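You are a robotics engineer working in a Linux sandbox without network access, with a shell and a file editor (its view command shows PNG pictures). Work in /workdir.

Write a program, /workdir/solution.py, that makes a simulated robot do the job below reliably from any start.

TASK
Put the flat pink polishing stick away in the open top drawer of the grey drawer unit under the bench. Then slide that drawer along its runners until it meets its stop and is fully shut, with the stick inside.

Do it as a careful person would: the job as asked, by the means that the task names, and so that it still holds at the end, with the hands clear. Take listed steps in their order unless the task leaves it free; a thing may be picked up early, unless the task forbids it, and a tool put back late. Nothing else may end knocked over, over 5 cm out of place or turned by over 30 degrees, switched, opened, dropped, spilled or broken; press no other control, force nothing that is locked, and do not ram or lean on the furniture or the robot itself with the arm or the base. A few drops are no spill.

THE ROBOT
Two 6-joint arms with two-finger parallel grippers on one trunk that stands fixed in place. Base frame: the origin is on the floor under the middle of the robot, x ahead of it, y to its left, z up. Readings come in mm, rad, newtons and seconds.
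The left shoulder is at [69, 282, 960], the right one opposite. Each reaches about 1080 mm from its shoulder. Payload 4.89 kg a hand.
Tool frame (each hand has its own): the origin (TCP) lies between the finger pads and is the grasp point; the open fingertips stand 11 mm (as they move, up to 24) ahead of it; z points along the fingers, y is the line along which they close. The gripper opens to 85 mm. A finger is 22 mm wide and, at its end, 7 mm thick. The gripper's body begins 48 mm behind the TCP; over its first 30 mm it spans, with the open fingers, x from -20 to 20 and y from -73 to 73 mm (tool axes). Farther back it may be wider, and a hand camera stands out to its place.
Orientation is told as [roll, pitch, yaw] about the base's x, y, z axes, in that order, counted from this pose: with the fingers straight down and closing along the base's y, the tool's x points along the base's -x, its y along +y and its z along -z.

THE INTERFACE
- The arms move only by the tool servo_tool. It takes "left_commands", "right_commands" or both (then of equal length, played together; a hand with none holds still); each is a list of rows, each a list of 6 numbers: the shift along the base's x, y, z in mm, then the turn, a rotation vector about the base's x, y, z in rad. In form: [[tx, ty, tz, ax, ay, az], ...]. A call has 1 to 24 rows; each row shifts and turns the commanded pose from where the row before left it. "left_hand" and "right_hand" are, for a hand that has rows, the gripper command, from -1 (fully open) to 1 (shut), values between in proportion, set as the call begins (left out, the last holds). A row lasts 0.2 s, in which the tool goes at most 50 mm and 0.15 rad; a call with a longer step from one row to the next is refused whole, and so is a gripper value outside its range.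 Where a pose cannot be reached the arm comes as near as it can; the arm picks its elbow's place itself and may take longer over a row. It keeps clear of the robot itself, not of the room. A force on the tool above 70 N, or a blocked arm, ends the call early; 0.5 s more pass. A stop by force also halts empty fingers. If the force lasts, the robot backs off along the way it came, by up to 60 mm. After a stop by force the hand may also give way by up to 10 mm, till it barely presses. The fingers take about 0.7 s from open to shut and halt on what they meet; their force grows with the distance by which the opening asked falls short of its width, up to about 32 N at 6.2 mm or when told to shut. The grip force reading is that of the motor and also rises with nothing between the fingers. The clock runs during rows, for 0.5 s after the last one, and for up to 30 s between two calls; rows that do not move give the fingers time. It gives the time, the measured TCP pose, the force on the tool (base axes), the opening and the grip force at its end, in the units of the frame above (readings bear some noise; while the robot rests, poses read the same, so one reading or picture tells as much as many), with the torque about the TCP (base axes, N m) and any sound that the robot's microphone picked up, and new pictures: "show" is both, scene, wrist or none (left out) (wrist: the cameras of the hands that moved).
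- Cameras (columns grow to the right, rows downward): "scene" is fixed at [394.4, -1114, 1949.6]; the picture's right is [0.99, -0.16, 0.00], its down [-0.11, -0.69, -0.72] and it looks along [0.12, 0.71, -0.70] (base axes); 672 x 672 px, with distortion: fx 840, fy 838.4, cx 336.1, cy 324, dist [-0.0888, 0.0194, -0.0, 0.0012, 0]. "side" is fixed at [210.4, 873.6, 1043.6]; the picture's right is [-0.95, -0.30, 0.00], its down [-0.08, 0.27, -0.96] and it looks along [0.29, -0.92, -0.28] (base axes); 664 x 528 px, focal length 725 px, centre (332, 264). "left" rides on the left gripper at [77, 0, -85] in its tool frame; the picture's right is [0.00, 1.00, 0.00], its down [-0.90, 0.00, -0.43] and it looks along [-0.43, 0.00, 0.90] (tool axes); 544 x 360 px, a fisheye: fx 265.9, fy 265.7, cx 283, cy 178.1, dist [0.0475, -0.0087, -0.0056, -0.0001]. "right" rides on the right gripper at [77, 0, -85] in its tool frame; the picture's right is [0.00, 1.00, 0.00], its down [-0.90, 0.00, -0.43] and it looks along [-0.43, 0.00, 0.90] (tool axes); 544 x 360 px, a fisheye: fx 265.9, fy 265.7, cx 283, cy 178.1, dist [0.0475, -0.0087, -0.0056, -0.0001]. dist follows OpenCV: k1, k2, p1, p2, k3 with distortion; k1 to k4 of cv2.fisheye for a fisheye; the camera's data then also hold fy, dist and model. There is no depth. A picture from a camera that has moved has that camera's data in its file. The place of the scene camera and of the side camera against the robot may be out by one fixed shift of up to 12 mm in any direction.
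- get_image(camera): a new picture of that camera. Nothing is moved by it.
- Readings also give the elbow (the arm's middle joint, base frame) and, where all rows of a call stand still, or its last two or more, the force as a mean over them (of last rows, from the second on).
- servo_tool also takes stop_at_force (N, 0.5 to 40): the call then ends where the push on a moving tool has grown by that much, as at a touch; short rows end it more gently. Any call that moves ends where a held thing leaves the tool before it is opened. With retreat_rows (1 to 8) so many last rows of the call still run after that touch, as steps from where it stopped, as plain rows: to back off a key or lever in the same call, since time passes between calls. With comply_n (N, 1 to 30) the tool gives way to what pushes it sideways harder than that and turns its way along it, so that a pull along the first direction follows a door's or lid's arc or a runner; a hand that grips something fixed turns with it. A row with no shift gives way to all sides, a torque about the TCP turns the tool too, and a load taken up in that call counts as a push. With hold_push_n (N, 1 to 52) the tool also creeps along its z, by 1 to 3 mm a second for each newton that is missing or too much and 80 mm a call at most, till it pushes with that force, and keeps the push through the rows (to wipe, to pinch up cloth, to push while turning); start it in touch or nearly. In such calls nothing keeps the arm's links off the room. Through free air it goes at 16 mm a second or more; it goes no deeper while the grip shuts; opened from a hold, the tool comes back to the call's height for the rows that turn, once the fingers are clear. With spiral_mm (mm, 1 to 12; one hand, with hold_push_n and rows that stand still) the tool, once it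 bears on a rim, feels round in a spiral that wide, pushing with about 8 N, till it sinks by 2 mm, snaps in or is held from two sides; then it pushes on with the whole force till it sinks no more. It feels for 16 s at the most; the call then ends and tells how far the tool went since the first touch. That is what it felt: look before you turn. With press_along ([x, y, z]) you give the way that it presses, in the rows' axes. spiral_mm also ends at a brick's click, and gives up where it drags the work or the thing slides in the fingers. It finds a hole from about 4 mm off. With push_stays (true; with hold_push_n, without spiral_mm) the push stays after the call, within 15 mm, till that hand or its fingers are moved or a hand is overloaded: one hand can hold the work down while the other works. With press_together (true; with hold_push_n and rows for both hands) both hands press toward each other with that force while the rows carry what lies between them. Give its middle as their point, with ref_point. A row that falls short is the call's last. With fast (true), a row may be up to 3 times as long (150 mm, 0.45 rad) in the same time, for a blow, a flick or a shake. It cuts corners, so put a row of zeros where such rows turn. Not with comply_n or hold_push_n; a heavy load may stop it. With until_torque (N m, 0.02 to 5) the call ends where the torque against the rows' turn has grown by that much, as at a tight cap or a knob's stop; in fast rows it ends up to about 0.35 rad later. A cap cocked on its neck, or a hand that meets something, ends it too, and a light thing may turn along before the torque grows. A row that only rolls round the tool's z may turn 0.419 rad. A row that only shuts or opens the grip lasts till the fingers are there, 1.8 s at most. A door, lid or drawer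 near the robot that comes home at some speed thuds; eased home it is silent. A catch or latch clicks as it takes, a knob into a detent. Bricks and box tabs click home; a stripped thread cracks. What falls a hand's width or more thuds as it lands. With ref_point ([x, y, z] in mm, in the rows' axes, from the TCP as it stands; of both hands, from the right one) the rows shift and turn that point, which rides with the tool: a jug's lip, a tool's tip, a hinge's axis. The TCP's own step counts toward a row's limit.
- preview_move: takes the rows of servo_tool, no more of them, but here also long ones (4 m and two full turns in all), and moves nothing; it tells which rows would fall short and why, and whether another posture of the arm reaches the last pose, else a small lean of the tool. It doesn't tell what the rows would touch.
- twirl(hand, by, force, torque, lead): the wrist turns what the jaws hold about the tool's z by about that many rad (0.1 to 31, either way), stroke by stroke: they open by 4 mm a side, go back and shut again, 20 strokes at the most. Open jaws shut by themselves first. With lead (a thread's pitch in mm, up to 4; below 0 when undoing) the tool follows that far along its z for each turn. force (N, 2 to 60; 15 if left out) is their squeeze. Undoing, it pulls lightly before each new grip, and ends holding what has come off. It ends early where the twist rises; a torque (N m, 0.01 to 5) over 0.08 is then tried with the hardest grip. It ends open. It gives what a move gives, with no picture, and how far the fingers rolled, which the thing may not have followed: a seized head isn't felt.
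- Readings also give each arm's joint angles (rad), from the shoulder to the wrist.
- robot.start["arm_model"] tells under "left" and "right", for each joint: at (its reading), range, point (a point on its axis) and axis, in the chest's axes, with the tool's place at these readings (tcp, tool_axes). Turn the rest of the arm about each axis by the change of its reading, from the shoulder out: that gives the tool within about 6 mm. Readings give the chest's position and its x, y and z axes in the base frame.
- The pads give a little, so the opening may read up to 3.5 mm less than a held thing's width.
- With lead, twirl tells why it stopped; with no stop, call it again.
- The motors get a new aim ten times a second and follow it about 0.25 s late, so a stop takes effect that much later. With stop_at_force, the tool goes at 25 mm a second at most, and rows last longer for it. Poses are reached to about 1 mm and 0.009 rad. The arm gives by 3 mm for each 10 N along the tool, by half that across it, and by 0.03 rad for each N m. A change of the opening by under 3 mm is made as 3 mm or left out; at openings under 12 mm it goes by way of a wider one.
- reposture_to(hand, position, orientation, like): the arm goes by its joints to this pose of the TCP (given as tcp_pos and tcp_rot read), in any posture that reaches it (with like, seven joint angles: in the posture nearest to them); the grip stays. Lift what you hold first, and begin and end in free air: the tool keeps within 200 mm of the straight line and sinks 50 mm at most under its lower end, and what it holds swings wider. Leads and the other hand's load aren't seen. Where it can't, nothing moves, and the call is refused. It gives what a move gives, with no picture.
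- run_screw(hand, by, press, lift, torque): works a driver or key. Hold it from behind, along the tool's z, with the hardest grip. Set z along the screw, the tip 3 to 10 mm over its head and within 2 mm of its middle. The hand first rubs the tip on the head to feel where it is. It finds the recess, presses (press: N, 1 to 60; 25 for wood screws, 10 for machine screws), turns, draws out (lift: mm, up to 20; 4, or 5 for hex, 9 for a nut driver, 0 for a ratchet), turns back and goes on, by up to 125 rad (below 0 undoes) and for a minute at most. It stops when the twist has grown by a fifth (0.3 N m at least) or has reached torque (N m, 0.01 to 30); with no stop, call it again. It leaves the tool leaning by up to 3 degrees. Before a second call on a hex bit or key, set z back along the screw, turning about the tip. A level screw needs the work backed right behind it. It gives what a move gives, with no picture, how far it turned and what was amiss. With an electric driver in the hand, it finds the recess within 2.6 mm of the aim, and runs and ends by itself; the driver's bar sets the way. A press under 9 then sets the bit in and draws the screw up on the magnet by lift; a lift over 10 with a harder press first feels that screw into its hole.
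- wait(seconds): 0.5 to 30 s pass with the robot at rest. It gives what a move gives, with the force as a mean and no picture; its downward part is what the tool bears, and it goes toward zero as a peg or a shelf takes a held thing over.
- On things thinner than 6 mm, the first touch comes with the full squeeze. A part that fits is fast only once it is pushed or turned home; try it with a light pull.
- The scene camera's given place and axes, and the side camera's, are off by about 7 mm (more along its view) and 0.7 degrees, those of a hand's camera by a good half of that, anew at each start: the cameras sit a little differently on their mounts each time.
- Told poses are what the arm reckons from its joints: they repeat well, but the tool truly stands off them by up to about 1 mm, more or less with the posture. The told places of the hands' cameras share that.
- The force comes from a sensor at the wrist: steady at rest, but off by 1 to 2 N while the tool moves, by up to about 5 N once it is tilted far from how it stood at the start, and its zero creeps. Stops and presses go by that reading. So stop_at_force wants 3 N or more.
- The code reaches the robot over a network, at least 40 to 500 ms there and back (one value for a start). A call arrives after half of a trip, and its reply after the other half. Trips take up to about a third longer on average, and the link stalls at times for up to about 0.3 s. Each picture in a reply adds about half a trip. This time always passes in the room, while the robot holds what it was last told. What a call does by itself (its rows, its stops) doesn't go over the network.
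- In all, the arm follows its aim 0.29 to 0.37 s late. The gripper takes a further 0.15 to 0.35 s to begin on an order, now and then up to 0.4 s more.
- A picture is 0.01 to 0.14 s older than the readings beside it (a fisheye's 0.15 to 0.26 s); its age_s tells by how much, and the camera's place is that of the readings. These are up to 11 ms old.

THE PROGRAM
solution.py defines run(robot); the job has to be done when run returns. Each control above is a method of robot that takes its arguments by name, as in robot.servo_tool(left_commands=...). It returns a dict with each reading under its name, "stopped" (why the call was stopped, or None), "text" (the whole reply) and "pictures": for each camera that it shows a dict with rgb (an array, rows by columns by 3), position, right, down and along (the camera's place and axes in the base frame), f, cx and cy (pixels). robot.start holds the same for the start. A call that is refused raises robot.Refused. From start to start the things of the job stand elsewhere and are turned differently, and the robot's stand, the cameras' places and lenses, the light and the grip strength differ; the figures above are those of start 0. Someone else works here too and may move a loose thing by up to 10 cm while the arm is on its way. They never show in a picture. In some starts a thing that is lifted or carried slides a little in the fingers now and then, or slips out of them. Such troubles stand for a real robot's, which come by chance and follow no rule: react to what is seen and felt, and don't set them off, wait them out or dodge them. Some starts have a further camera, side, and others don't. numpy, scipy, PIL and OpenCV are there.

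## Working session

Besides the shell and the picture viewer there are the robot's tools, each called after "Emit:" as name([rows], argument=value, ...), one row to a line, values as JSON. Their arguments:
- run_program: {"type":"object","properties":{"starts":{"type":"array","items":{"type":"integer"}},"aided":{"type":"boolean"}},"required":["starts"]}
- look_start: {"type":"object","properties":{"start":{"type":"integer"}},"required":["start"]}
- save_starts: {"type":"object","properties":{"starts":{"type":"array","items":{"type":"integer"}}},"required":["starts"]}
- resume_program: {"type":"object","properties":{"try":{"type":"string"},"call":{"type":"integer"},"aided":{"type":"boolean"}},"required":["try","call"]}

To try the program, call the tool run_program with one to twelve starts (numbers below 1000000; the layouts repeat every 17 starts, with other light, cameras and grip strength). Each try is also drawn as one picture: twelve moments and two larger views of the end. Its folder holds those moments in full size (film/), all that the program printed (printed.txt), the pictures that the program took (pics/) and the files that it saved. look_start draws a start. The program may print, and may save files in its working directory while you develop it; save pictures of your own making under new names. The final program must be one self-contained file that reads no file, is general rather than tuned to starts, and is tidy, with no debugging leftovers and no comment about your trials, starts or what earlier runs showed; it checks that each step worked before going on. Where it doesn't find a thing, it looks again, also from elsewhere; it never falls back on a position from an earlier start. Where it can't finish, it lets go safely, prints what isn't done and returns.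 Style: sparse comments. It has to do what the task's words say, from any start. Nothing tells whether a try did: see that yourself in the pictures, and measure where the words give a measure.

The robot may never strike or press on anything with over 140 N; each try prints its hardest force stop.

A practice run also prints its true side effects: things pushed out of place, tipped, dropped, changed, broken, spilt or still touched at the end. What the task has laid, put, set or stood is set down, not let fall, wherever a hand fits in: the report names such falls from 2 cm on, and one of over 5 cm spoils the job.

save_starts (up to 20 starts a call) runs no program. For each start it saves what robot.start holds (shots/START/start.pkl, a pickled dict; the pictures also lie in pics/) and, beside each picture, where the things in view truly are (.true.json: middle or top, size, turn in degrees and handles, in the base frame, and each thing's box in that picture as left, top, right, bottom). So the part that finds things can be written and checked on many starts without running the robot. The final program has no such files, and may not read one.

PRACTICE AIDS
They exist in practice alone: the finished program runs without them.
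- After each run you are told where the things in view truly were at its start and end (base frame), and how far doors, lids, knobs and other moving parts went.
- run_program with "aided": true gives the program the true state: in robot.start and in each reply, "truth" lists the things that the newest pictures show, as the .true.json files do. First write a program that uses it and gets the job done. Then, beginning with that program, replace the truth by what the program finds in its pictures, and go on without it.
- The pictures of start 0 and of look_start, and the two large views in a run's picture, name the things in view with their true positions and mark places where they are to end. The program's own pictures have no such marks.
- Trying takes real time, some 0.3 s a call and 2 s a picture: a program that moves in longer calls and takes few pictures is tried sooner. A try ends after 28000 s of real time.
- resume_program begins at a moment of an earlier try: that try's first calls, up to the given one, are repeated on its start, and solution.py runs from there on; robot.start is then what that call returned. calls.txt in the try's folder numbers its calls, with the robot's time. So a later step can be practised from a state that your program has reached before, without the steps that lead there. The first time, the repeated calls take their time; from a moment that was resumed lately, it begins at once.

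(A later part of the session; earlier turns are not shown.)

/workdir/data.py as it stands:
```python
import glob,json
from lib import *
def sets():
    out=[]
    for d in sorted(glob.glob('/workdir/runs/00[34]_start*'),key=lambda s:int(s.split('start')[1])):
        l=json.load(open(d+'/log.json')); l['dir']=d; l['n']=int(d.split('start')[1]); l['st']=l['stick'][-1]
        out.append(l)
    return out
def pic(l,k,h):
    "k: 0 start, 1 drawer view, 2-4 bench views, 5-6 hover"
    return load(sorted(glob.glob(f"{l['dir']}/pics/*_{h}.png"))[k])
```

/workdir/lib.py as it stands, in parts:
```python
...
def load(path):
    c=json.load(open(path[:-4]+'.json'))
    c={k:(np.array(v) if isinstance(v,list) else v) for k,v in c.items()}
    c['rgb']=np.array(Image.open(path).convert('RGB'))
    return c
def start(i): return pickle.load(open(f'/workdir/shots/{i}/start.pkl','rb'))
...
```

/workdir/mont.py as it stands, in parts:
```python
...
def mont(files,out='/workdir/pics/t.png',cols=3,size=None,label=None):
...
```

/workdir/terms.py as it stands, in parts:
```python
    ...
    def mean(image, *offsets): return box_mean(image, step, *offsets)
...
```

```bash
cd /workdir && cat explore1.py && cat explore2.py && cat ev_d.py && ls runs runs/*| head -80
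```

```text
import numpy as np
from scipy.spatial.transform import Rotation as Rot
R0=np.diag([-1.,1,-1])
def ori(yaw,pitch=0,roll=0):
    return Rot.from_euler('z',yaw).as_matrix()@Rot.from_euler('y',-pitch).as_matrix()@Rot.from_euler('x',roll).as_matrix()@R0
class B:
    def __init__(s,robot): s.r=robot; s.s=robot.start
    def pose(s,h): return np.array(s.s[h+'_tcp_pos']),Rot.from_euler('xyz',s.s[h+'_tcp_rot']).as_matrix()@R0
    def delta(s,h,p,R):
        p0,Q=s.pose(h); return np.r_[np.array(p)-p0,Rot.from_matrix(R@Q.T).as_rotvec()]
    def go(s,goals,step=40,**k):
        d={h:s.delta(h,*g) for h,g in goals.items()}
        n=max(1,int(np.ceil(max(max(np.linalg.norm(v[:3])/step,np.linalg.norm(v[3:])/.13) for v in d.values()))))
        left=n
        while left:
            m=min(left,24); left-=m
            kk=dict(k)
            if left: kk.pop('show',None)
            s.s=s.r.servo_tool(**{h+'_commands':[(v/n).tolist()]*m for h,v in d.items()},**kk)
            if s.s['stopped']: break
        for h in d: print(h,'t',s.s['t'],np.round(goals[h][0],1),s.s[h+'_tcp_pos'],s.s[h+'_tcp_rot'],'F',s.s[h+'_wrist_force'],'w',s.s[h+'_width'],s.s[h+'_gripper_force'],'stop',s.s['stopped'])
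        return s.s
def run(robot):
    b=B(robot)
    T={t['name']:t for t in robot.start['truth']}
    hd=np.array(T['top drawer unit drawer']['handles'][0]); edge=hd[0]+288
    st=T['polishing stick']; c=np.array(st['centre']); yaw=(np.radians(st['yaw'])+np.pi/2)%np.pi-np.pi/2
    b.go({'left':([600,240,1000],ori(0)),'right':([600,-100,1000],ori(0))},show='wrist')
    print(b.s['text']); print(list(b.s))
    b.go({'left':([edge+80,240,950],ori(0,.17)),'right':([edge+80,-100,950],ori(0,.17))},show='wrist')
    b.go({'left':([520,430,1000],ori(0))})
    h='right'; R=ori(yaw,np.radians(15)); z=R[:,2]
    for row in ([b.delta(h,c+[0,0,20],R).tolist()],[b.delta(h,c+[200,0,20],R).tolist()]):
        r=robot.preview_move(right_commands=row); print({k:v for k,v in r.items()})
    b.go({h:(c-130*z,R)},show='wrist',right_hand=-.2)
    b.go({h:(c-65*z,R)},show='both')
    b.go({h:(c-5*z,R)},stop_at_force=4,step=5,show='both')
    print(b.s['text'])
    p,_=b.pose(h)
    b.go({h:(p-4*z,R)})
    b.s=robot.servo_tool(right_commands=[[0]*6],right_hand=1,show='wrist'); print(b.s['text'])
    p,_=b.pose(h)
    b.go({h:(p+[0,0,70],R)},show='wrist',step=20)
    b.go({h:([edge-20,hd[1]-40,830],R)})
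    R=ori(0,np.radians(15))
    b.go({h:([hd[0]+190,hd[1]-40,830],R)},show='wrist')
    b.go({h:([hd[0]+190,hd[1]-40,600],R)},show='both')
    b.go({h:([hd[0]+190,hd[1]-40,550],R)},show='both')
    b.go({h:([hd[0]+190,hd[1]-40,490],R)},stop_at_force=4,step=5,show='both')
    b.s=robot.servo_tool(right_commands=[[0]*6],right_hand=-.2,show='wrist'); print(b.s['text'])
    b.go({h:([hd[0]+190,hd[1]-40,700],R)},show='wrist')
    R=ori(0,np.radians(40))
    for x in (-60,0,100,335):
        r=robot.preview_move(right_commands=[b.delta(h,[hd[0]+x,hd[1],560],R).tolist()]); print(x,r['text'])
    b.go({h:([hd[0]-20,hd[1],700],R)},show='both',right_hand=1)
    b.go({h:([hd[0]-20,hd[1],560],R)},show='both')
    b.go({h:([hd[0]+40,hd[1],560],R)},stop_at_force=3,step=5,show='both')
    for i in range(6):
        p,_=b.pose(h)
        b.go({h:([p[0]+45,hd[1],560],R)},stop_at_force=35,step=5)
        if b.s['stopped']: break
    p,_=b.pose(h)
    b.go({h:([hd[0]+335,hd[1],560],R)},stop_at_force=20,step=3,show='both')
    print(b.s['text'])
    p,_=b.pose(h)
    b.go({h:(p+[-120,0,20],R)},show='both',right_hand=-1)
import numpy as np
from scipy.spatial.transform import Rotation as Rot
R0=np.diag([-1.,1,-1])
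def ori(yaw,pitch=0,roll=0):
    return Rot.from_euler('z',yaw).as_matrix()@Rot.from_euler('y',-pitch).as_matrix()@Rot.from_euler('x',roll).as_matrix()@R0
class B:
    def __init__(s,robot): s.r=robot; s.s=robot.start
    def pose(s,h): return np.array(s.s[h+'_tcp_pos']),Rot.from_euler('xyz',s.s[h+'_tcp_rot']).as_matrix()@R0
    def delta(s,h,p,R):
        p0,Q=s.pose(h); return np.r_[np.array(p)-p0,Rot.from_matrix(R@Q.T).as_rotvec()]
    def go(s,goals,step=40,**k):
        d={h:s.delta(h,*g) for h,g in goals.items()}
        n=max(1,int(np.ceil(max(max(np.linalg.norm(v[:3])/step,np.linalg.norm(v[3:])/.13) for v in d.values()))))
        left=n
        while left:
            m=min(left,24); left-=m
            kk=dict(k)
            if left: kk.pop('show',None)
            s.s=s.r.servo_tool(**{h+'_commands':[(v/n).tolist()]*m for h,v in d.items()},**kk)
            if s.s['stopped']: break
        for h in d:
          if np.linalg.norm(s.pose(h)[0]-goals[h][0])>4: print(h,'t',s.s['t'],np.round(goals[h][0],1),s.s[h+'_tcp_pos'],s.s[h+'_tcp_rot'],'F',s.s[h+'_wrist_force'],'w',s.s[h+'_width'],s.s[h+'_gripper_force'],'stop',s.s['stopped'])
        return s.s

def run(robot):
    import json
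    b=B(robot)
    T={t['name']:t for t in robot.start['truth']}
    hd=np.array(T['top drawer unit drawer']['handles'][0]); edge=hd[0]+288; y=hd[1]
    log=[]
    def note():
        for t in b.s.get('truth',[]):
            if t['name']=='polishing stick': T[t['name']]=t
        log.append(T.get('polishing stick'))
    b.go({'left':([560,240,1020],ori(0)),'right':([560,-60,1020],ori(0))},show='wrist'); note()
    for dx,dy in((30,-60),(110,0),(30,60)):
        b.go({'left':([edge+dx,y+90+dy,960],ori(0,.2)),'right':([edge+dx,y-190+dy,960],ori(0,.2))},show='wrist'); note()
    st=T['polishing stick']; c=np.array(st['centre']); yaw=(np.radians(st['yaw'])+np.pi/2)%np.pi-np.pi/2
    h='left' if c[1]>40 else 'right'; o='left' if h=='right' else 'right'
    b.go({o:([520,430 if o=='left' else -430,1000],ori(0))})
    R=ori(yaw,np.radians(25 if np.hypot(c[0]-60,abs(c[1])-420)>900 else 12)); z=R[:,2]
    b.go({h:(c-150*z,R)},show='wrist',**{h+'_hand':0.}); note()
    b.go({h:(c-90*z,R)},show='wrist'); note()
    json.dump({'stick':log,'handle':hd.tolist(),'hand':h},open('log.json','w'))
    out=[]
    for p in (5,10,15,20,25):
        R=ori(0,np.radians(p))
        r=robot.preview_move(**{h+'_commands':[b.delta(h,[hd[0]+150,y,800],R).tolist(),[-170,0,-100,0,0,0],[0,0,-135,0,0,0]]}); out.append((p,r['stopped'] or ('ok' if 'every row' in r['text'] else 'no')))
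    print(h,hd,out,[l['centre'] for l in log if l][::5])
from data import *; from vis import *
import time
def one(l):
    hd=l['handle']; out=f"{l['n']:2d}"
    for k in (0,1):
        V=[View(pic(l,k,h),85) for h in('left','right')]
        t=time.time(); f,w,s=find_drawer(V,750); e,q=find_bench_edge(V,f)
        out+=f" | dx {f.origin[0]-hd[0]-35:5.1f} dy {f.origin[1]-hd[1]:5.1f} yaw {np.degrees(f.yaw):3.0f} weak {w:.3f} s {s:.3f} edge {f.origin[0]+e-hd[0]-288:5.1f} q {q:.2f} t{time.time()-t:.1f}"
    return out
if __name__=='__main__':
    from multiprocessing import Pool
    cv2.setNumThreads(1)
    for r in Pool(2).map(one,sets()): print(r)
runs:
002_start0
003_start0
003_start1
003_start2
003_start3
003_start4
003_start5
003_start6
003_start7
003_start8
004_start10
004_start11
004_start12
004_start13
004_start14
004_start15
004_start16
004_start22
004_start23
004_start9
005_start11
005_start5

runs/002_start0:
calls.txt
film
film.png
pics
printed.txt
solution.py

runs/003_start0:
calls.txt
film
film.png
log.json
pics
printed.txt
solution.py

runs/003_start1:
calls.txt
film
film.png
log.json
pics
printed.txt
solution.py

runs/003_start2:
calls.txt
film
film.png
log.json
pics
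printed.txt
solution.py

runs/003_start3:
calls.txt
film
film.png
log.json
pics
printed.txt
solution.py

runs/003_start4:
calls.txt
film
film.png
log.json
pics
printed.txt
solution.py

runs/003_start5:
calls.txt
film
```

View /workdir/start0/pics/000_scene.png

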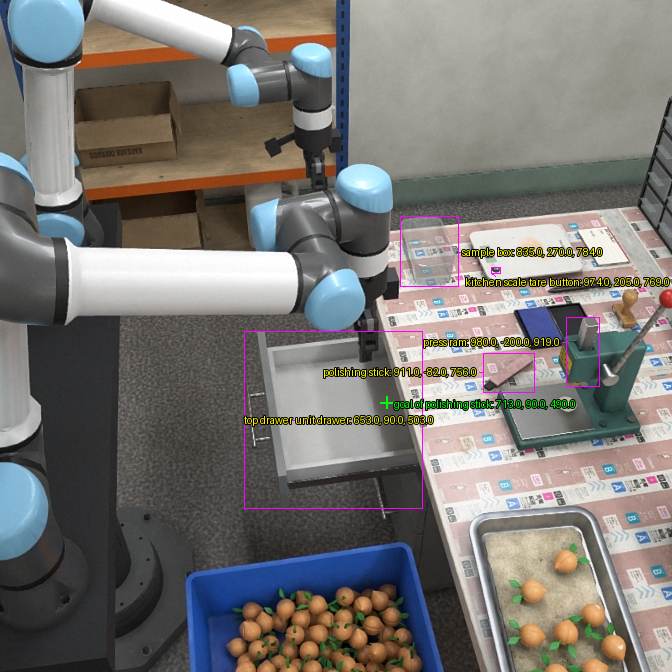

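```bash
cd /workdir && python -c "
from data import *; from mont import mont
S=sets()
ims=[];lab=[]
for l in S:
    if l['n'] in (0,11,16):
        for k in (1,3):
            h='left' if k==1 else l['hand']
            ims.append(pic(l,k,h)['rgb']); lab.append(f\"{l['n']} {k} {h}\")
        ims.append(pic(l,6,l['hand'])['rgb']); lab.append('hover')
mont(ims,cols=3,label=lab)
for l in S: print(l['n'],l['handle'],l['st']['centre'],l['st']['yaw'],l['hand'])
"
```

```text
0 [412.0, 90.0, 516.0] [911.0, -82.0, 756.0] -149.0 right
1 [462.0, 40.0, 516.0] [784.0, -141.0, 756.0] -84.0 right
2 [412.0, 140.0, 516.0] [744.0, -141.0, 756.0] 156.0 right
3 [412.0, 90.0, 516.0] [892.0, -37.0, 756.0] 123.0 right
4 [462.0, 90.0, 516.0] [952.0, -18.0, 756.0] -140.0 right
5 [462.0, 140.0, 516.0] [788.0, 275.0, 756.0] 72.0 left
6 [362.0, 90.0, 516.0] [687.0, 157.0, 756.0] 112.0 left
7 [412.0, 90.0, 516.0] [770.0, -230.0, 756.0] -132.0 right
8 [462.0, 140.0, 516.0] [908.0, 6.0, 756.0] -93.0 right
9 [412.0, 90.0, 516.0] [895.0, 51.0, 756.0] 58.0 left
10 [462.0, 40.0, 516.0] [866.0, -25.0, 756.0] -137.0 right
11 [412.0, 90.0, 516.0] [865.0, -98.0, 756.0] -15.0 right
12 [362.0, 140.0, 516.0] [785.0, -41.0, 756.0] 172.0 right
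13 [462.0, 140.0, 516.0] [852.0, 61.0, 756.0] 105.0 left
14 [412.0, 90.0, 516.0] [808.0, -213.0, 756.0] 20.0 right
15 [462.0, 90.0, 516.0] [836.0, -32.0, 756.0] 81.0 right
16 [462.0, 90.0, 516.0] [891.0, -168.0, 756.0] -85.0 right
22 [462.0, 140.0, 516.0] [788.0, 275.0, 756.0] 72.0 left
23 [362.0, 90.0, 516.0] [687.0, 157.0, 756.0] 112.0 left
```

View /workdir/pics/t.png

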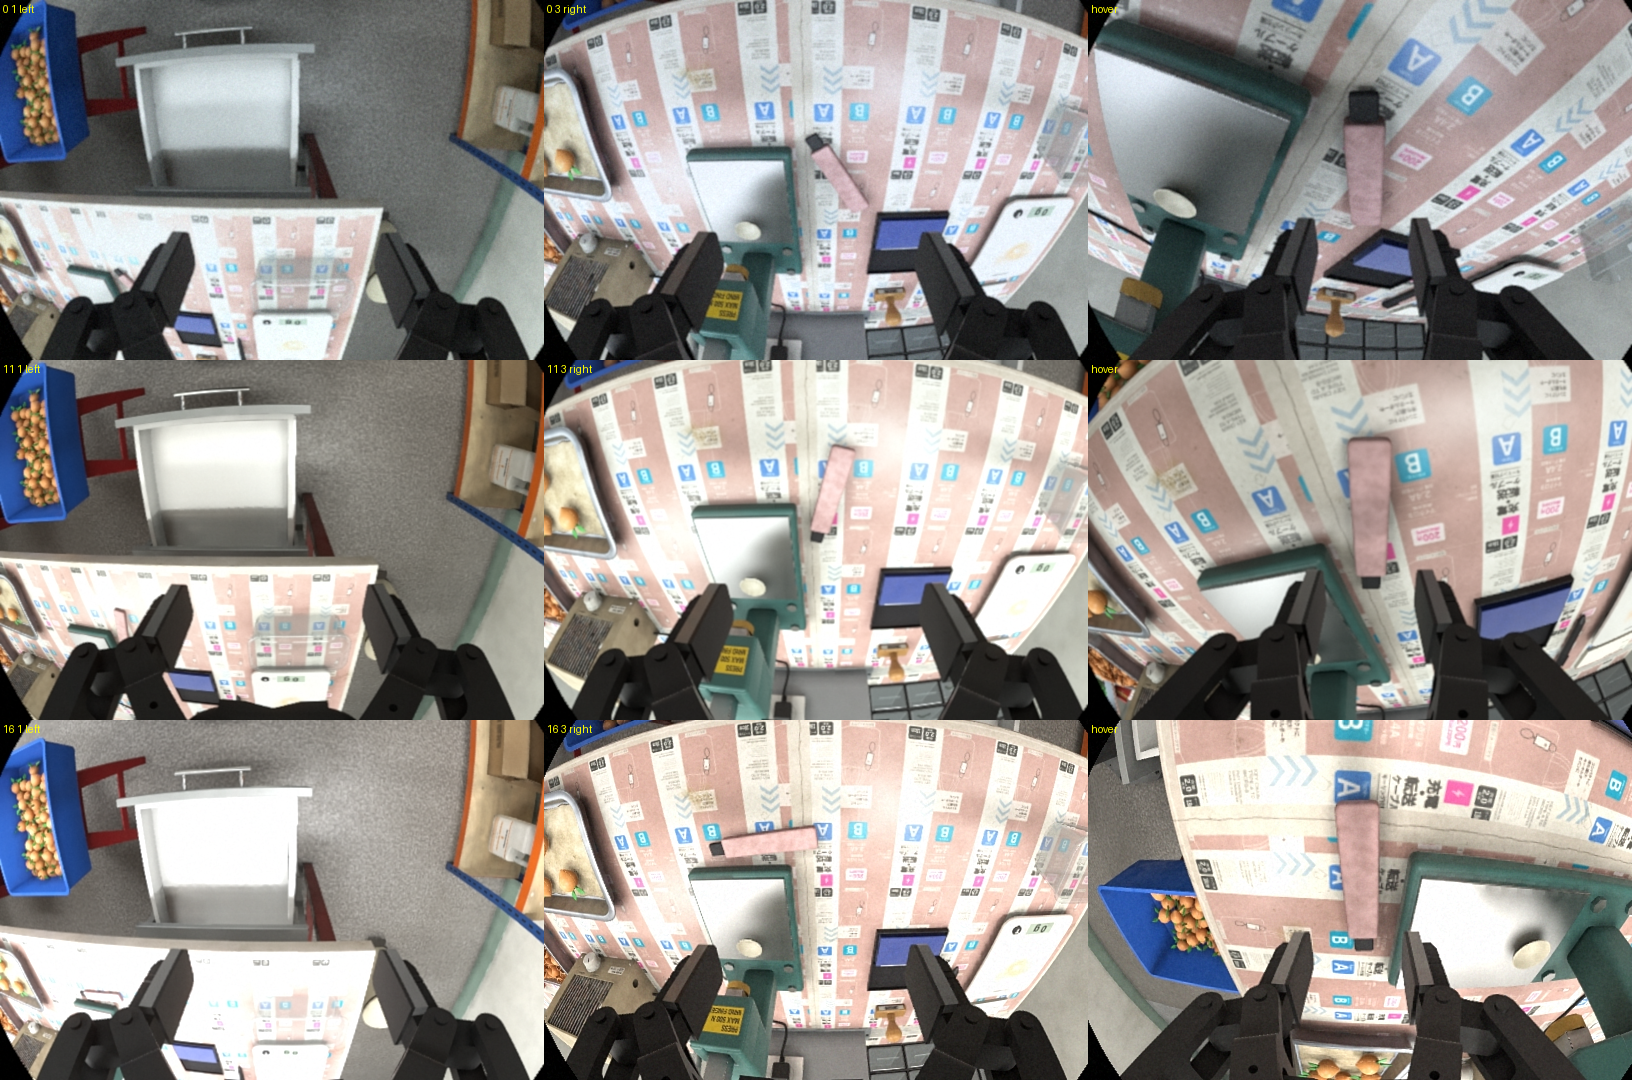

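```bash
cd /workdir && cp vis.py vis_old.py && cat > vis.py <<'EOF'
"""Put the polishing stick into the open top drawer and push the drawer shut. Lengths are in mm."""
import itertools

import cv2
import numpy as np
from scipy.spatial.transform import Rotation

HANDS = ("left", "right")
UP = np.array([0.0, 0.0, 1.0])
CELL = 2.0

STICK_LENGTH, STICK_WIDTH, STICK_HEIGHT, TIP_LENGTH = 126.0, 26.0, 12.0, 18.0
FRONT_WIDTH, FRONT_THICKNESS, TRAY_WIDTH = 420.0, 18.0, 356.0
BENCH_HEIGHT = 750.0
# Heights of the drawer's parts, from the bench top.
FRONT_TOP, TRAY_RIM, TRAY_FLOOR = -173.0, -202.0, -260.0


class Frame:
    """A place and a heading on a level plane."""

    def __init__(self, origin, yaw=0.0):
        self.origin = np.array(origin, float)
        self.yaw = float(yaw)
        self.axes = Rotation.from_euler("z", self.yaw).as_matrix()

    def at(self, x, y=0.0, z=0.0):
        return self.origin + np.stack(np.broadcast_arrays(x, y, z), -1) @ self.axes.T

    def local(self, points):
        return (np.asarray(points) - self.origin) @ self.axes

    def grid(self, xs, ys, z=0.0):
        return self.at(xs[None, :], ys[:, None], z)


class View:
    """A hand camera's picture, in log intensities, that can be read at points in space."""

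    def __init__(self, picture, opening):
        self.camera = picture
        self.opening = opening
        self.position = np.array(picture["position"], float)
        self.axes = np.array([picture["right"], picture["down"], picture["along"]], float)
        rgb = cv2.GaussianBlur(picture["rgb"].astype(np.float32), (0, 0), 0.7)
        self.image = np.log(rgb + 12.0)

    def read(self, points):
        """Colours at a grid of points, and which of them the camera sees past its fingers."""
        camera, k = self.camera, self.camera["dist"]
        x, y, z = np.moveaxis((points - self.position) @ self.axes.T, -1, 0).astype(np.float32)
        radius = np.hypot(x, y) + 1e-6
        angle = np.arctan2(radius, z)
        scale = angle * np.polyval([k[3], k[2], k[1], k[0], 1.0], angle ** 2) / radius
        u = (camera["cx"] + camera["f"] * x * scale).astype(np.float32)
        v = (camera["cy"] + camera["fy"] * y * scale).astype(np.float32)
        rows, columns = self.image.shape[:2]
        inside = (u > 1) & (u < columns - 2) & (v > 1) & (v < rows - 2) & (angle < 1.02)
        across, ahead = 0.90 * y + 0.43 * z, 0.90 * z - 0.43 * y
        reach = 77.0 / np.maximum(across, 1e-3)
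        fingers = (ahead * reach < 128.0 - 0.16 * self.opening) & (np.abs(x) * reach > 0.44 * self.opening - 4.0)
        colours = cv2.remap(self.image, u, v, cv2.INTER_LINEAR, borderMode=cv2.BORDER_REPLICATE)
        return colours, inside & ~fingers


def ramp(value, low, high):
    return np.clip((value - low) / (high - low), 0.0, 1.0).astype(np.float32)


def cells(low, high, step=CELL):
    return np.arange(low, high + step / 2, step)


def slope(image, axis, step=CELL):
    return np.gradient(image, step, axis=axis).astype(np.float32)


def shifted(image, columns, rows):
    return cv2.warpAffine(image, np.float32([[1, 0, -columns], [0, 1, -rows]]), image.shape[1::-1])


def box_mean(image, x0, x1, y0, y1, step=CELL):
    """For each cell, the mean over the rectangle with these offsets from it."""
    left, right, top, bottom = (int(round(v / step)) for v in (x0, x1, y0, y1))
    size = (right - left + 1, bottom - top + 1)
    return shifted(cv2.blur(image, size, anchor=(0, 0), borderType=cv2.BORDER_CONSTANT), left, top)


def find_drawer(views):
    """The middle of the drawer's face at bench height, x pointing into the unit; None if unclear."""
    xs, ys = cells(-260, 420), cells(-520, 520)
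    half, tray = FRONT_WIDTH / 2, TRAY_WIDTH / 2
    centre = np.mean([view.position for view in views], 0)[:2]

    def rise(frame, z, axis):
        total, count = 0.0, 1e-3
        for view in views:
            colours, seen = view.read(frame.grid(xs, ys, z))
            total = total + seen * np.clip(slope(colours.mean(-1), axis), -0.05, 0.05)
            count = count + seen
        return (total / count).astype(np.float32)

    best, best_score = None, 0.06
    for yaw in np.radians(np.arange(-20, 21)):
        frame = Frame([*centre, BENCH_HEIGHT], yaw)
        front, ends, walls = rise(frame, FRONT_TOP, 1), rise(frame, FRONT_TOP, 0), rise(frame, TRAY_RIM, 0)
        edges = np.array([box_mean(front, -2, 2, -half, half),
                          box_mean(walls, 30, 170, -tray - 2, 2 - tray),
                          -box_mean(walls, 30, 170, tray - 2, tray + 2)])
        ears = sum(-np.sign(y) * box_mean(ends, 2, FRONT_THICKNESS - 2, y - 2, y + 2)
                   - box_mean(front, FRONT_THICKNESS - 2, FRONT_THICKNESS + 2, *sorted((0.9 * y, y)))
                   for y in (-half, half))
        scores = (edges.sum(0) + ears / 3) * (edges.min(0) > 0.004)
        row, column = np.unravel_index(np.argmax(scores), scores.shape)
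        if scores[row, column] > best_score:
            best, best_score = Frame(frame.at(xs[column], ys[row]), yaw), scores[row, column]
    return best


def find_bench_edge(views, drawer):
    """How far behind the drawer's face the bright bench top begins; None if unclear."""
    xs, ys = cells(0, 480), cells(-320, 260)
    bright = np.full((len(ys), len(xs)), np.nan, np.float32)
    for view in views:
        colours, seen = view.read(drawer.grid(xs, ys))
        light = np.exp(colours.mean(-1))
        bright = np.fmin(bright, np.where(seen, ramp(light / np.percentile(light[seen], 95), 0.5, 0.75), np.nan))
    share = np.nan_to_num(bright).mean(0, keepdims=True)
    rise = (box_mean(share, 0, 24, 0, 0) - box_mean(share, -24, 0, 0, 0))[0]
    return float(xs[np.argmax(rise)]), float(rise.max())
EOF
cat > ev_d.py <<'EOF'
from data import *; from vis import *
import time
def one(l):
    hd=l['handle']; out=f"{l['n']:2d}"
    for k in (0,1):
        V=[View(pic(l,k,h),85) for h in('left','right')]
        t=time.time(); f=find_drawer(V); e,q=find_bench_edge(V,f)
        out+=f" | dx {f.origin[0]-hd[0]-35:5.1f} dy {f.origin[1]-hd[1]:5.1f} yaw {np.degrees(f.yaw):3.0f} edge {f.origin[0]+e-hd[0]-288:5.1f} q {q:.2f} t{time.time()-t:.1f}"
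    return out
if __name__=='__main__':
    from multiprocessing import Pool
    cv2.setNumThreads(1)
    for r in Pool(2).map(one,sets()): print(r)
EOF
python ev_d.py
```

```text
 0 | dx   2.3 dy  -3.1 yaw   0 edge  -0.7 q 0.87 t2.9 | dx   3.1 dy  -3.1 yaw   0 edge   0.0 q 0.81 t3.1
 1 | dx   2.1 dy   4.2 yaw   1 edge  -8.9 q 0.78 t2.8 | dx   0.1 dy   5.0 yaw   0 edge  -7.0 q 0.50 t3.0
 2 | dx  -3.2 dy  -7.2 yaw   0 edge  -8.2 q 0.73 t2.9 | dx  -1.8 dy  -6.9 yaw   0 edge  -6.8 q 0.73 t2.9
 3 | dx   5.5 dy  -5.2 yaw   0 edge  -5.5 q 0.79 t2.9 | dx  -4.4 dy  -1.8 yaw   0 edge  -5.4 q 0.75 t3.1
 4 | dx  -3.2 dy  -4.5 yaw   0 edge -24.2 q 0.63 t2.8 | dx  -3.5 dy  -2.4 yaw   0 edge -22.5 q 0.53 t2.6
 5 | dx  -2.1 dy  -9.1 yaw   0 edge -255.1 q 0.34 t2.7 | dx  -0.8 dy -11.6 yaw   0 edge -19.8 q 0.53 t2.7
 6 | dx   9.1 dy  -5.2 yaw   0 edge   2.0 q 0.83 t2.8 | dx  10.0 dy  -3.5 yaw   0 edge   1.0 q 0.81 t2.8
 7 | dx  -3.2 dy   2.8 yaw   0 edge  -6.2 q 0.86 t2.7 | dx  -4.6 dy   4.5 yaw   0 edge  -9.6 q 0.82 t2.8
 8 | dx  -0.9 dy  -0.2 yaw   0 edge  -3.9 q 0.86 t2.7 | dx  -1.9 dy  -2.0 yaw   0 edge  -8.9 q 0.61 t2.7
 9 | dx   5.2 dy   5.9 yaw   0 edge   0.2 q 0.83 t2.7 | dx   3.7 dy   5.0 yaw   0 edge  -3.3 q 0.74 t2.7
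10 | dx   6.7 dy  -2.9 yaw   0 edge  -2.3 q 0.85 t2.6 | dx   0.9 dy   2.0 yaw   0 edge -10.1 q 0.49 t2.7
11 | dx  -3.3 dy   0.8 yaw   1 edge  -0.3 q 0.85 t2.7 | dx   7.6 dy   1.1 yaw   0 edge  -1.4 q 0.84 t2.7
12 | dx   4.4 dy  -2.6 yaw   0 edge  -4.5 q 0.75 t2.7 | dx   3.8 dy  -3.1 yaw   0 edge  -5.2 q 0.79 t3.0
13 | dx   6.5 dy  -8.8 yaw   0 edge  -2.5 q 0.80 t2.8 | dx   2.6 dy  -9.5 yaw   0 edge  -8.4 q 0.62 t3.0
14 | dx   3.6 dy  -6.1 yaw   0 edge   0.6 q 0.83 t3.1 | dx   3.2 dy   7.1 yaw   0 edge  -1.8 q 0.79 t3.1
15 | dx   1.8 dy   5.1 yaw   0 edge  -3.2 q 0.76 t3.0 | dx   0.4 dy   4.2 yaw   0 edge  -8.6 q 0.59 t2.8
16 | dx   1.5 dy  -4.3 yaw   0 edge  -5.5 q 0.78 t2.7 | dx  -2.2 dy  -6.0 yaw   0 edge -19.2 q 0.57 t2.8
22 | dx  -1.5 dy  -6.6 yaw   0 edge  -6.5 q 0.75 t2.7 | dx  -1.2 dy  -8.0 yaw   0 edge -12.2 q 0.57 t2.8
23 | dx   3.8 dy  -3.9 yaw   0 edge   0.8 q 0.78 t2.7 | dx   3.6 dy  -3.9 yaw   0 edge   0.6 q 0.80 t2.7
```

```bash
cd /workdir && python - <<'EOF'
s=open('vis.py').read()
s=s.replace("    return float(xs[np.argmax(rise)]), float(rise.max())\n","    return float(xs[np.argmax(rise)]) if rise.max() > 0.42 else None\n")
s+='''

def stick_scores(colours, seen, level, cast, step):
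    """How well a stick that points its black tip along the rows fits at each cell, from 0 to 1."""
    end, side = STICK_LENGTH / 2, STICK_WIDTH / 2
    neck = end - TIP_LENGTH

    def mean(image, *offsets):
        return box_mean(image, *offsets, step)

    def span(length):
        return int(length / step) | 1

    dark = ramp(level - colours.mean(-1), 0.6, 1.0) * seen
    overexposed = ramp(colours[..., 0], 5.53, 5.58)
    pink = ramp((colours[..., 0] - colours[..., 1] - cast) * (1 + 1.5 * overexposed), 0.05, 0.15) * (1 - dark) * seen
    lengthwise = slope(colours, 1, step)
    across = np.linalg.norm(cv2.blur(slope(colours, 0, step), (span(18), 1)), axis=-1)
    along = np.linalg.norm(cv2.blur(lengthwise, (1, span(10))), axis=-1)
    edge = cv2.dilate(ramp(across, 0.008, 0.025) * seen, np.ones((span(6), 1)))

    tip = mean(dark, neck + 4, end - 4, -5, 5)
    around_tip = mean(dark, neck + 4, end, 14, 18) + mean(dark, neck + 4, end, -18, -14) + mean(dark, end + 6, end + 10, -8, 8)
    smooth = 1 - mean(ramp(np.linalg.norm(lengthwise, axis=-1), 0.015, 0.04), 8 - end, neck - 8, -6, 6)
    flat = 1 - mean(ramp(across, 0.01, 0.025), 8 - end, neck - 8, -4, 4)
    body = mean(pink, 4 - end, neck - 5, -8, 8) * smooth * flat
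    sides = mean(edge, 4 - end, neck - 4, side - 1, side + 1) * mean(edge, 4 - end, neck - 4, -side - 1, 1 - side)
    butt = mean(cv2.dilate(ramp(along, 0.006, 0.02), np.ones((1, span(10)))), -end, -end, -8, 8)
    return tip * (1 - around_tip / 6) * body ** 2 * sides * (0.7 + 0.3 * butt)


def stick_candidates(view, centre, radius, headings=range(0, 360, 4)):
    """(score, frame) of the best fits of a stick lying on the level plane through centre."""
    span = cells(-radius - 80, radius + 80)
    middle = (len(span) - 1) / 2
    colours, seen = view.read(Frame(centre).grid(span, span, STICK_HEIGHT))
    if seen.sum() < 500:
        return []
    light = colours[seen].mean(-1)
    level = np.percentile(light, 80)
    cast = np.percentile((colours[..., 0] - colours[..., 1])[seen][light > level - 0.3], 15)
    near = np.hypot(span[None, :], span[:, None]) <= radius
    fits = []
    for degrees in headings:
        turn = cv2.getRotationMatrix2D((middle, middle), float(degrees), 1.0)
        turned = [cv2.warpAffine(image, turn, seen.shape) for image in (colours, seen.astype(np.float32))]
        scores = stick_scores(*turned, level, cast, CELL) * near
        peaks = (scores > 0.12) & (scores == cv2.dilate(scores, np.ones((15, 15))))
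        frame = Frame(centre, np.radians(degrees))
        fits += [(float(scores[r, c]), Frame(frame.at(span[c], span[r]), frame.yaw)) for r, c in np.argwhere(peaks)]
    distinct = []
    for score, frame in sorted(fits, key=lambda fit: -fit[0]):
        if all(np.linalg.norm(frame.origin - other.origin) > 25 for _, other in distinct):
            distinct.append((score, frame))
    return distinct


class Relief:
    """Where views from several places disagree about the print on the bench, something stands on it."""

    def __init__(self, views, centre, radius):
        self.frame, self.radius = Frame(centre), radius
        span = cells(-radius, radius)
        details, masks = [], []
        for view in views:
            colours, seen = view.read(self.frame.grid(span, span))
            grey = colours.mean(-1)
            mask = cv2.erode(seen.astype(np.float32), np.ones((7, 7)))
            detail = (cv2.GaussianBlur(grey, (0, 0), 0.6) - cv2.GaussianBlur(grey, (0, 0), 2.5)) * mask
            if details:
                shift, _ = cv2.phaseCorrelate(np.tanh(details[0] / 0.05), np.tanh(detail / 0.05))
                detail, mask = (shifted(image, *np.clip(shift, -4, 4)) for image in (detail, mask))
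            details.append(detail)
            masks.append(mask > 0.99)
        near = np.ones((3, 3))
        total, count = 0.0, 1e-3
        for a, b in itertools.permutations(range(len(views)), 2):
            low, high = ((details[b] + bound(details[b], near)) / 2 for bound in (cv2.erode, cv2.dilate))
            both = masks[a] & masks[b]
            total = total + both * np.abs(details[a] - np.clip(details[a], low, high))
            count = count + both
        self.raw = cv2.blur((total / count).astype(np.float32), (3, 3))
        self.count = count
'''
open('vis.py','w').write(s)
EOF
cat > ev_h.py <<'EOF'
from data import *; from vis import *; from mont import mont
ims=[]
for f,c in (('runs/005_start5/v.pkl',(788,275)),('runs/005_start11/v.pkl',(865,-98))):
  hd,out=pickle.load(open(f,'rb'))
  h='left' if c[1]>0 else 'right'
  W=[View(o[2][h],85) for o in out]
  print([w.position.round() for w in W])
  r=Relief(W,[*c,750],170); sp=cells(-170,170)
  col,seen=W[1].read(r.frame.grid(sp,sp))
  rgb=np.clip(np.exp(col)-12,0,255)*seen[...,None]
  ims.append(cv2.resize(np.hstack([rgb,np.dstack([np.clip(r.raw*8000,0,255)]*3),np.dstack([r.count*40]*3)]).astype(np.uint8),None,fx=2.5,fy=2.5,interpolation=cv2.INTER_NEAREST))
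  for w in W: print([(round(s,2),f.origin[:2].round(),round(np.degrees(f.yaw))) for s,f in stick_candidates(w,[hd[0]+288+120,w.position[1],750],230)])
mont(ims,cols=1)
EOF
time python ev_h.py
```

```text
[array([ 718.,  171., 1027.]), array([ 788.,  231., 1027.]), array([ 717.,  291., 1027.])]
[(0.58, array([784., 262.]), 72), (0.34, array([968., 115.]), 0), (0.17, array([792.,  17.]), 180)]
[(0.19, array([968., 119.]), 0), (0.19, array([969.,  23.]), 4)]
[(0.79, array([782., 267.]), 72), (0.19, array([790., 124.]), 176)]
[array([ 667., -159., 1028.]), array([ 737.,  -99., 1028.]), array([ 668.,  -40., 1028.])]
[(0.89, array([859., -97.]), 344), (0.36, array([ 816., -199.]), 0), (0.19, array([ 736., -299.]), 180), (0.19, array([ 740., -199.]), 180)]
[(0.88, array([860., -98.]), 344), (0.37, array([920.,  65.]), 0), (0.29, array([ 812., -197.]), 0), (0.17, array([918.,  35.]), 0), (0.13, array([1024.,  -44.]), 156), (0.13, array([919., -31.]), 8)]
[(0.83, array([860., -97.]), 344), (0.24, array([918.,  66.]), 356), (0.22, array([ 814., -196.]), 0), (0.2, array([918.,  38.]), 0), (0.18, array([ 740., -196.]), 180), (0.15, array([924., -29.]), 8), (0.13, array([1029.,  -43.]), 156)]
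real	0m8.031s
user	0m8.121s
sys	0m0.056s
```

View /workdir/pics/t.png

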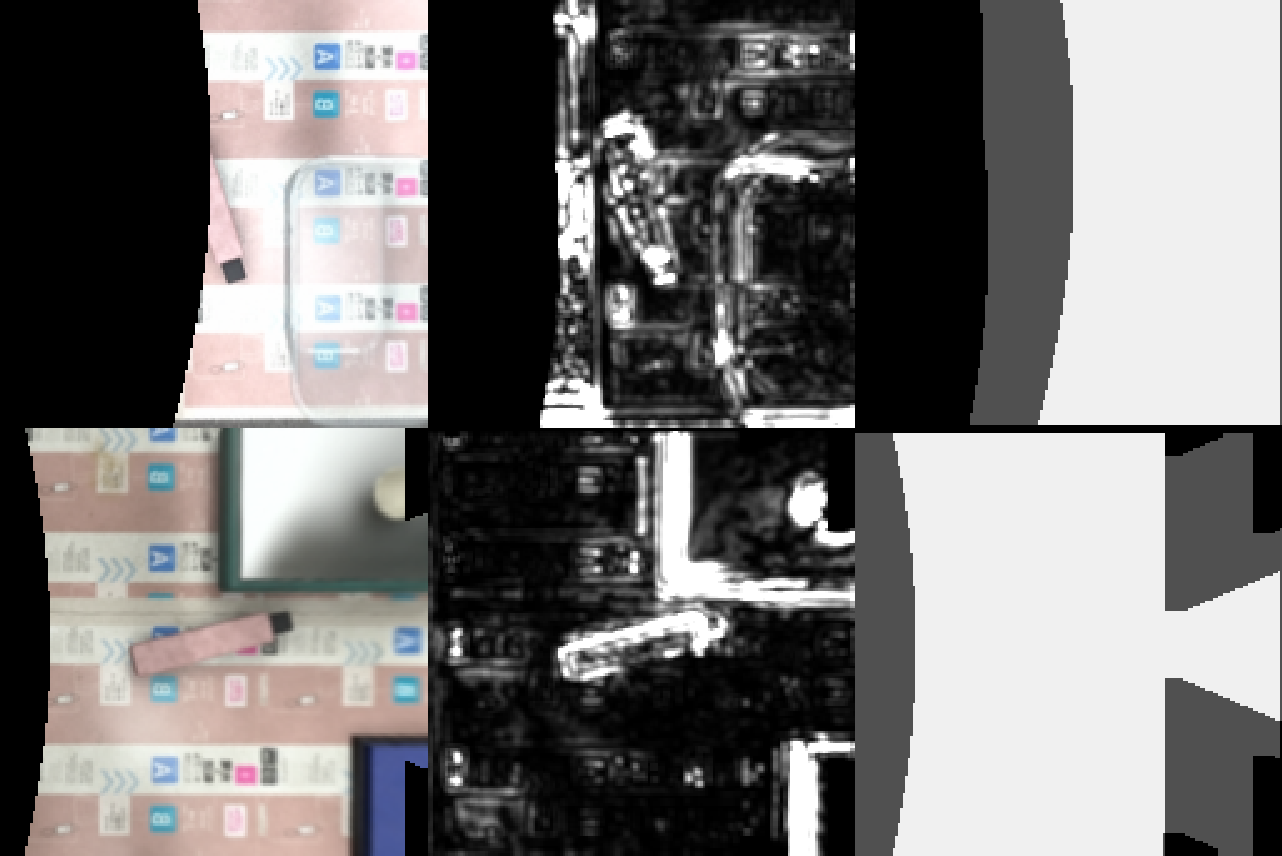

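```bash
cd /workdir && cat > ev_cal.py <<'EOF'
from data import *; from vis import *; from mont import mont
R0=np.diag([-1.,1,-1])
for i in range(17):
    s=start(i); o=[]
    for h in HANDS:
        R=Rotation.from_euler('xyz',s[h+'_tcp_rot']).as_matrix()@R0; c=s['pictures'][h]
        o+=[((np.array(c['position'])-s[h+'_tcp_pos'])@R).round(),(np.array(c['along'])@R).round(2),c['rgb'].shape[:2],round(c['f']),round(c['cx']),round(c['cy'])]
    print(i,*o)
def finger_offset(views):
    ys,zs=cells(-80,80,.5),cells(-30,14,1.)
    brightest=None
    for v in views:
        right,down,along=v.axes; tz=-.43*down+.9*along; tx=-.9*down-.43*along
        tcp=v.position-77*tx+85*tz
        P=tcp+ys[None,:,None]*right+zs[:,None,None]*tz
        g=v.read(P)[0].mean(-1); brightest=g if brightest is None else np.maximum(g,brightest)
    dark=ramp(np.percentile(brightest,80)-brightest,.6,1.0)
    sh=np.arange(-24,25)
    cost=[np.abs((d:=np.roll(dark,-k,1)[:,30:-30])-d[:,::-1]).mean() for k in sh]
    return sh[np.argmin(cost)]*.5,min(cost),dark
ims=[]
for l in sets():
    h=l['hand']; d,c,dark=finger_offset([View(pic(l,k,h),85) for k in (2,3,4)])
    d2,c2,dark2=finger_offset([View(pic(l,k,h),43) for k in (5,6)])
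    v=View(pic(l,6,h),43); st=l['st']; ctr=np.array(st['centre'])
    cand=stick_candidates(v,[*ctr[:2],750],40)
    err=(cand[0][1].origin-ctr)@v.axes[0] if cand else np.nan
    print(l['n'],h,d,round(c,3),d2,round(c2,3),'lateral err',round(err,1),'after',round(err-d,1), round(cand[0][0],2), round((np.degrees(cand[0][1].yaw)-st['yaw']+180)%360-180))
    ims.append((np.vstack([dark,dark2])*255).astype(np.uint8))
mont(ims,cols=4)
EOF
python ev_cal.py
```

```text
0 [ 77.   0. -84.] [-0.43 -0.    0.9 ] (360, 544) 266 283 178 [ 78.   0. -85.] [-0.43 -0.    0.9 ] (360, 544) 266 283 178
1 [ 76.   1. -84.] [-0.43 -0.    0.9 ] (360, 544) 266 283 178 [ 77.   1. -84.] [-0.43 -0.    0.9 ] (360, 544) 266 283 178
2 [ 77.  -0. -84.] [-0.43 -0.    0.9 ] (360, 544) 266 283 178 [ 77.  -1. -85.] [-0.43 -0.    0.9 ] (360, 544) 266 283 178
3 [ 77.   0. -84.] [-0.43  0.    0.9 ] (360, 544) 266 283 178 [ 78.  -0. -85.] [-0.43  0.    0.9 ] (360, 544) 266 283 178
4 [ 77.  -1. -84.] [-0.43 -0.    0.9 ] (360, 544) 266 283 178 [ 76.  -1. -85.] [-0.43 -0.    0.9 ] (360, 544) 266 283 178
5 [ 77.   1. -84.] [-0.43 -0.    0.9 ] (360, 544) 266 283 178 [ 78.   0. -85.] [-0.43  0.    0.9 ] (360, 544) 266 283 178
6 [ 77.   1. -84.] [-0.43 -0.    0.9 ] (360, 544) 266 283 178 [ 78.   0. -85.] [-0.43 -0.    0.9 ] (360, 544) 266 283 178
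7 [ 77.   0. -84.] [-0.43  0.    0.9 ] (360, 544) 266 283 178 [ 78.   0. -85.] [-0.43 -0.    0.9 ] (360, 544) 266 283 178
8 [ 75.  -0. -81.] [-0.43  0.    0.9 ] (360, 544) 266 283 178 [ 76.   0. -85.] [-0.43  0.    0.9 ] (360, 544) 266 283 178
9 [ 77.   1. -84.] [-0.43  0.    0.9 ] (360, 544) 266 283 178 [ 78.   1. -84.] [-0.43  0.    0.9 ] (360, 544) 266 283 178
10 [ 77.  -0. -84.] [-0.43 -0.    0.9 ] (360, 544) 266 283 178 [ 78.  -1. -84.] [-0.43 -0.    0.9 ] (360, 544) 266 283 178
11 [ 77.   0. -84.] [-0.43  0.    0.9 ] (360, 544) 266 283 178 [ 78.   1. -85.] [-0.43  0.    0.9 ] (360, 544) 266 283 178
12 [ 77.  -0. -84.] [-0.43 -0.    0.9 ] (360, 544) 266 283 178 [ 77.  -1. -84.] [-0.43  0.    0.9 ] (360, 544) 266 283 178
13 [ 76.   0. -84.] [-0.43 -0.    0.9 ] (360, 544) 266 283 178 [ 76.   1. -84.] [-0.43 -0.    0.9 ] (360, 544) 266 283 178
14 [ 77.   1. -84.] [-0.43  0.    0.9 ] (360, 544) 266 283 178 [ 78.  -0. -85.] [-0.43  0.    0.9 ] (360, 544) 266 283 178
15 [ 77.  -0. -84.] [-0.43  0.    0.9 ] (360, 544) 266 283 178 [ 76.  -0. -85.] [-0.43  0.    0.9 ] (360, 544) 266 283 178
16 [ 77.  -0. -84.] [-0.43 -0.    0.9 ] (360, 544) 266 283 178 [ 77.  -1. -85.] [-0.43 -0.    0.9 ] (360, 544) 266 283 178
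0 right -4.0 0.025 -4.0 0.093 lateral err -6.0 after -2.0 0.7 -3
1 right 2.5 0.012 2.5 0.165 lateral err 2.4 after -0.1 0.46 -4
2 right 0.0 0.009 0.0 0.026 lateral err -2.0 after -2.0 0.54 0
3 right -2.5 0.018 -3.0 0.123 lateral err -4.0 after -1.5 0.69 1
4 right 2.0 0.012 2.0 0.037 lateral err -0.1 after -2.1 0.82 0
5 left -5.5 0.03 -6.0 0.141 lateral err -6.0 after -0.5 0.61 0
6 left -4.5 0.041 -4.5 0.24 lateral err -8.0 after -3.5 0.65 0
7 right -0.5 0.018 -1.0 0.123 lateral err 2.0 after 2.5 0.83 0
8 right -1.0 0.009 -1.0 0.083 lateral err -3.6 after -2.6 0.69 -3
9 left 0.5 0.027 0.0 0.04 lateral err -1.8 after -2.3 0.53 2
10 right -1.0 0.013 -1.0 0.056 lateral err -0.1 after 0.9 0.66 1
11 right -0.5 0.013 -0.5 0.23 lateral err 0.1 after 0.6 0.73 -1
12 right -0.5 0.015 0.0 0.13 lateral err -4.0 after -3.5 0.81 0
13 left -1.0 0.022 -1.0 0.082 lateral err -2.1 after -1.1 0.86 3
14 right 1.0 0.011 1.0 0.07 lateral err 4.0 after 3.0 0.52 0
15 right 1.0 0.018 1.0 0.149 lateral err 2.0 after 1.0 0.73 -1
16 right -7.0 0.046 -7.5 0.107 lateral err -10.1 after -3.1 0.59 1
22 left -1.5 0.025 -1.5 0.164 lateral err -4.0 after -2.5 0.65 0
23 left -0.5 0.026 -0.5 0.213 lateral err -2.0 after -1.5 0.63 0
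```

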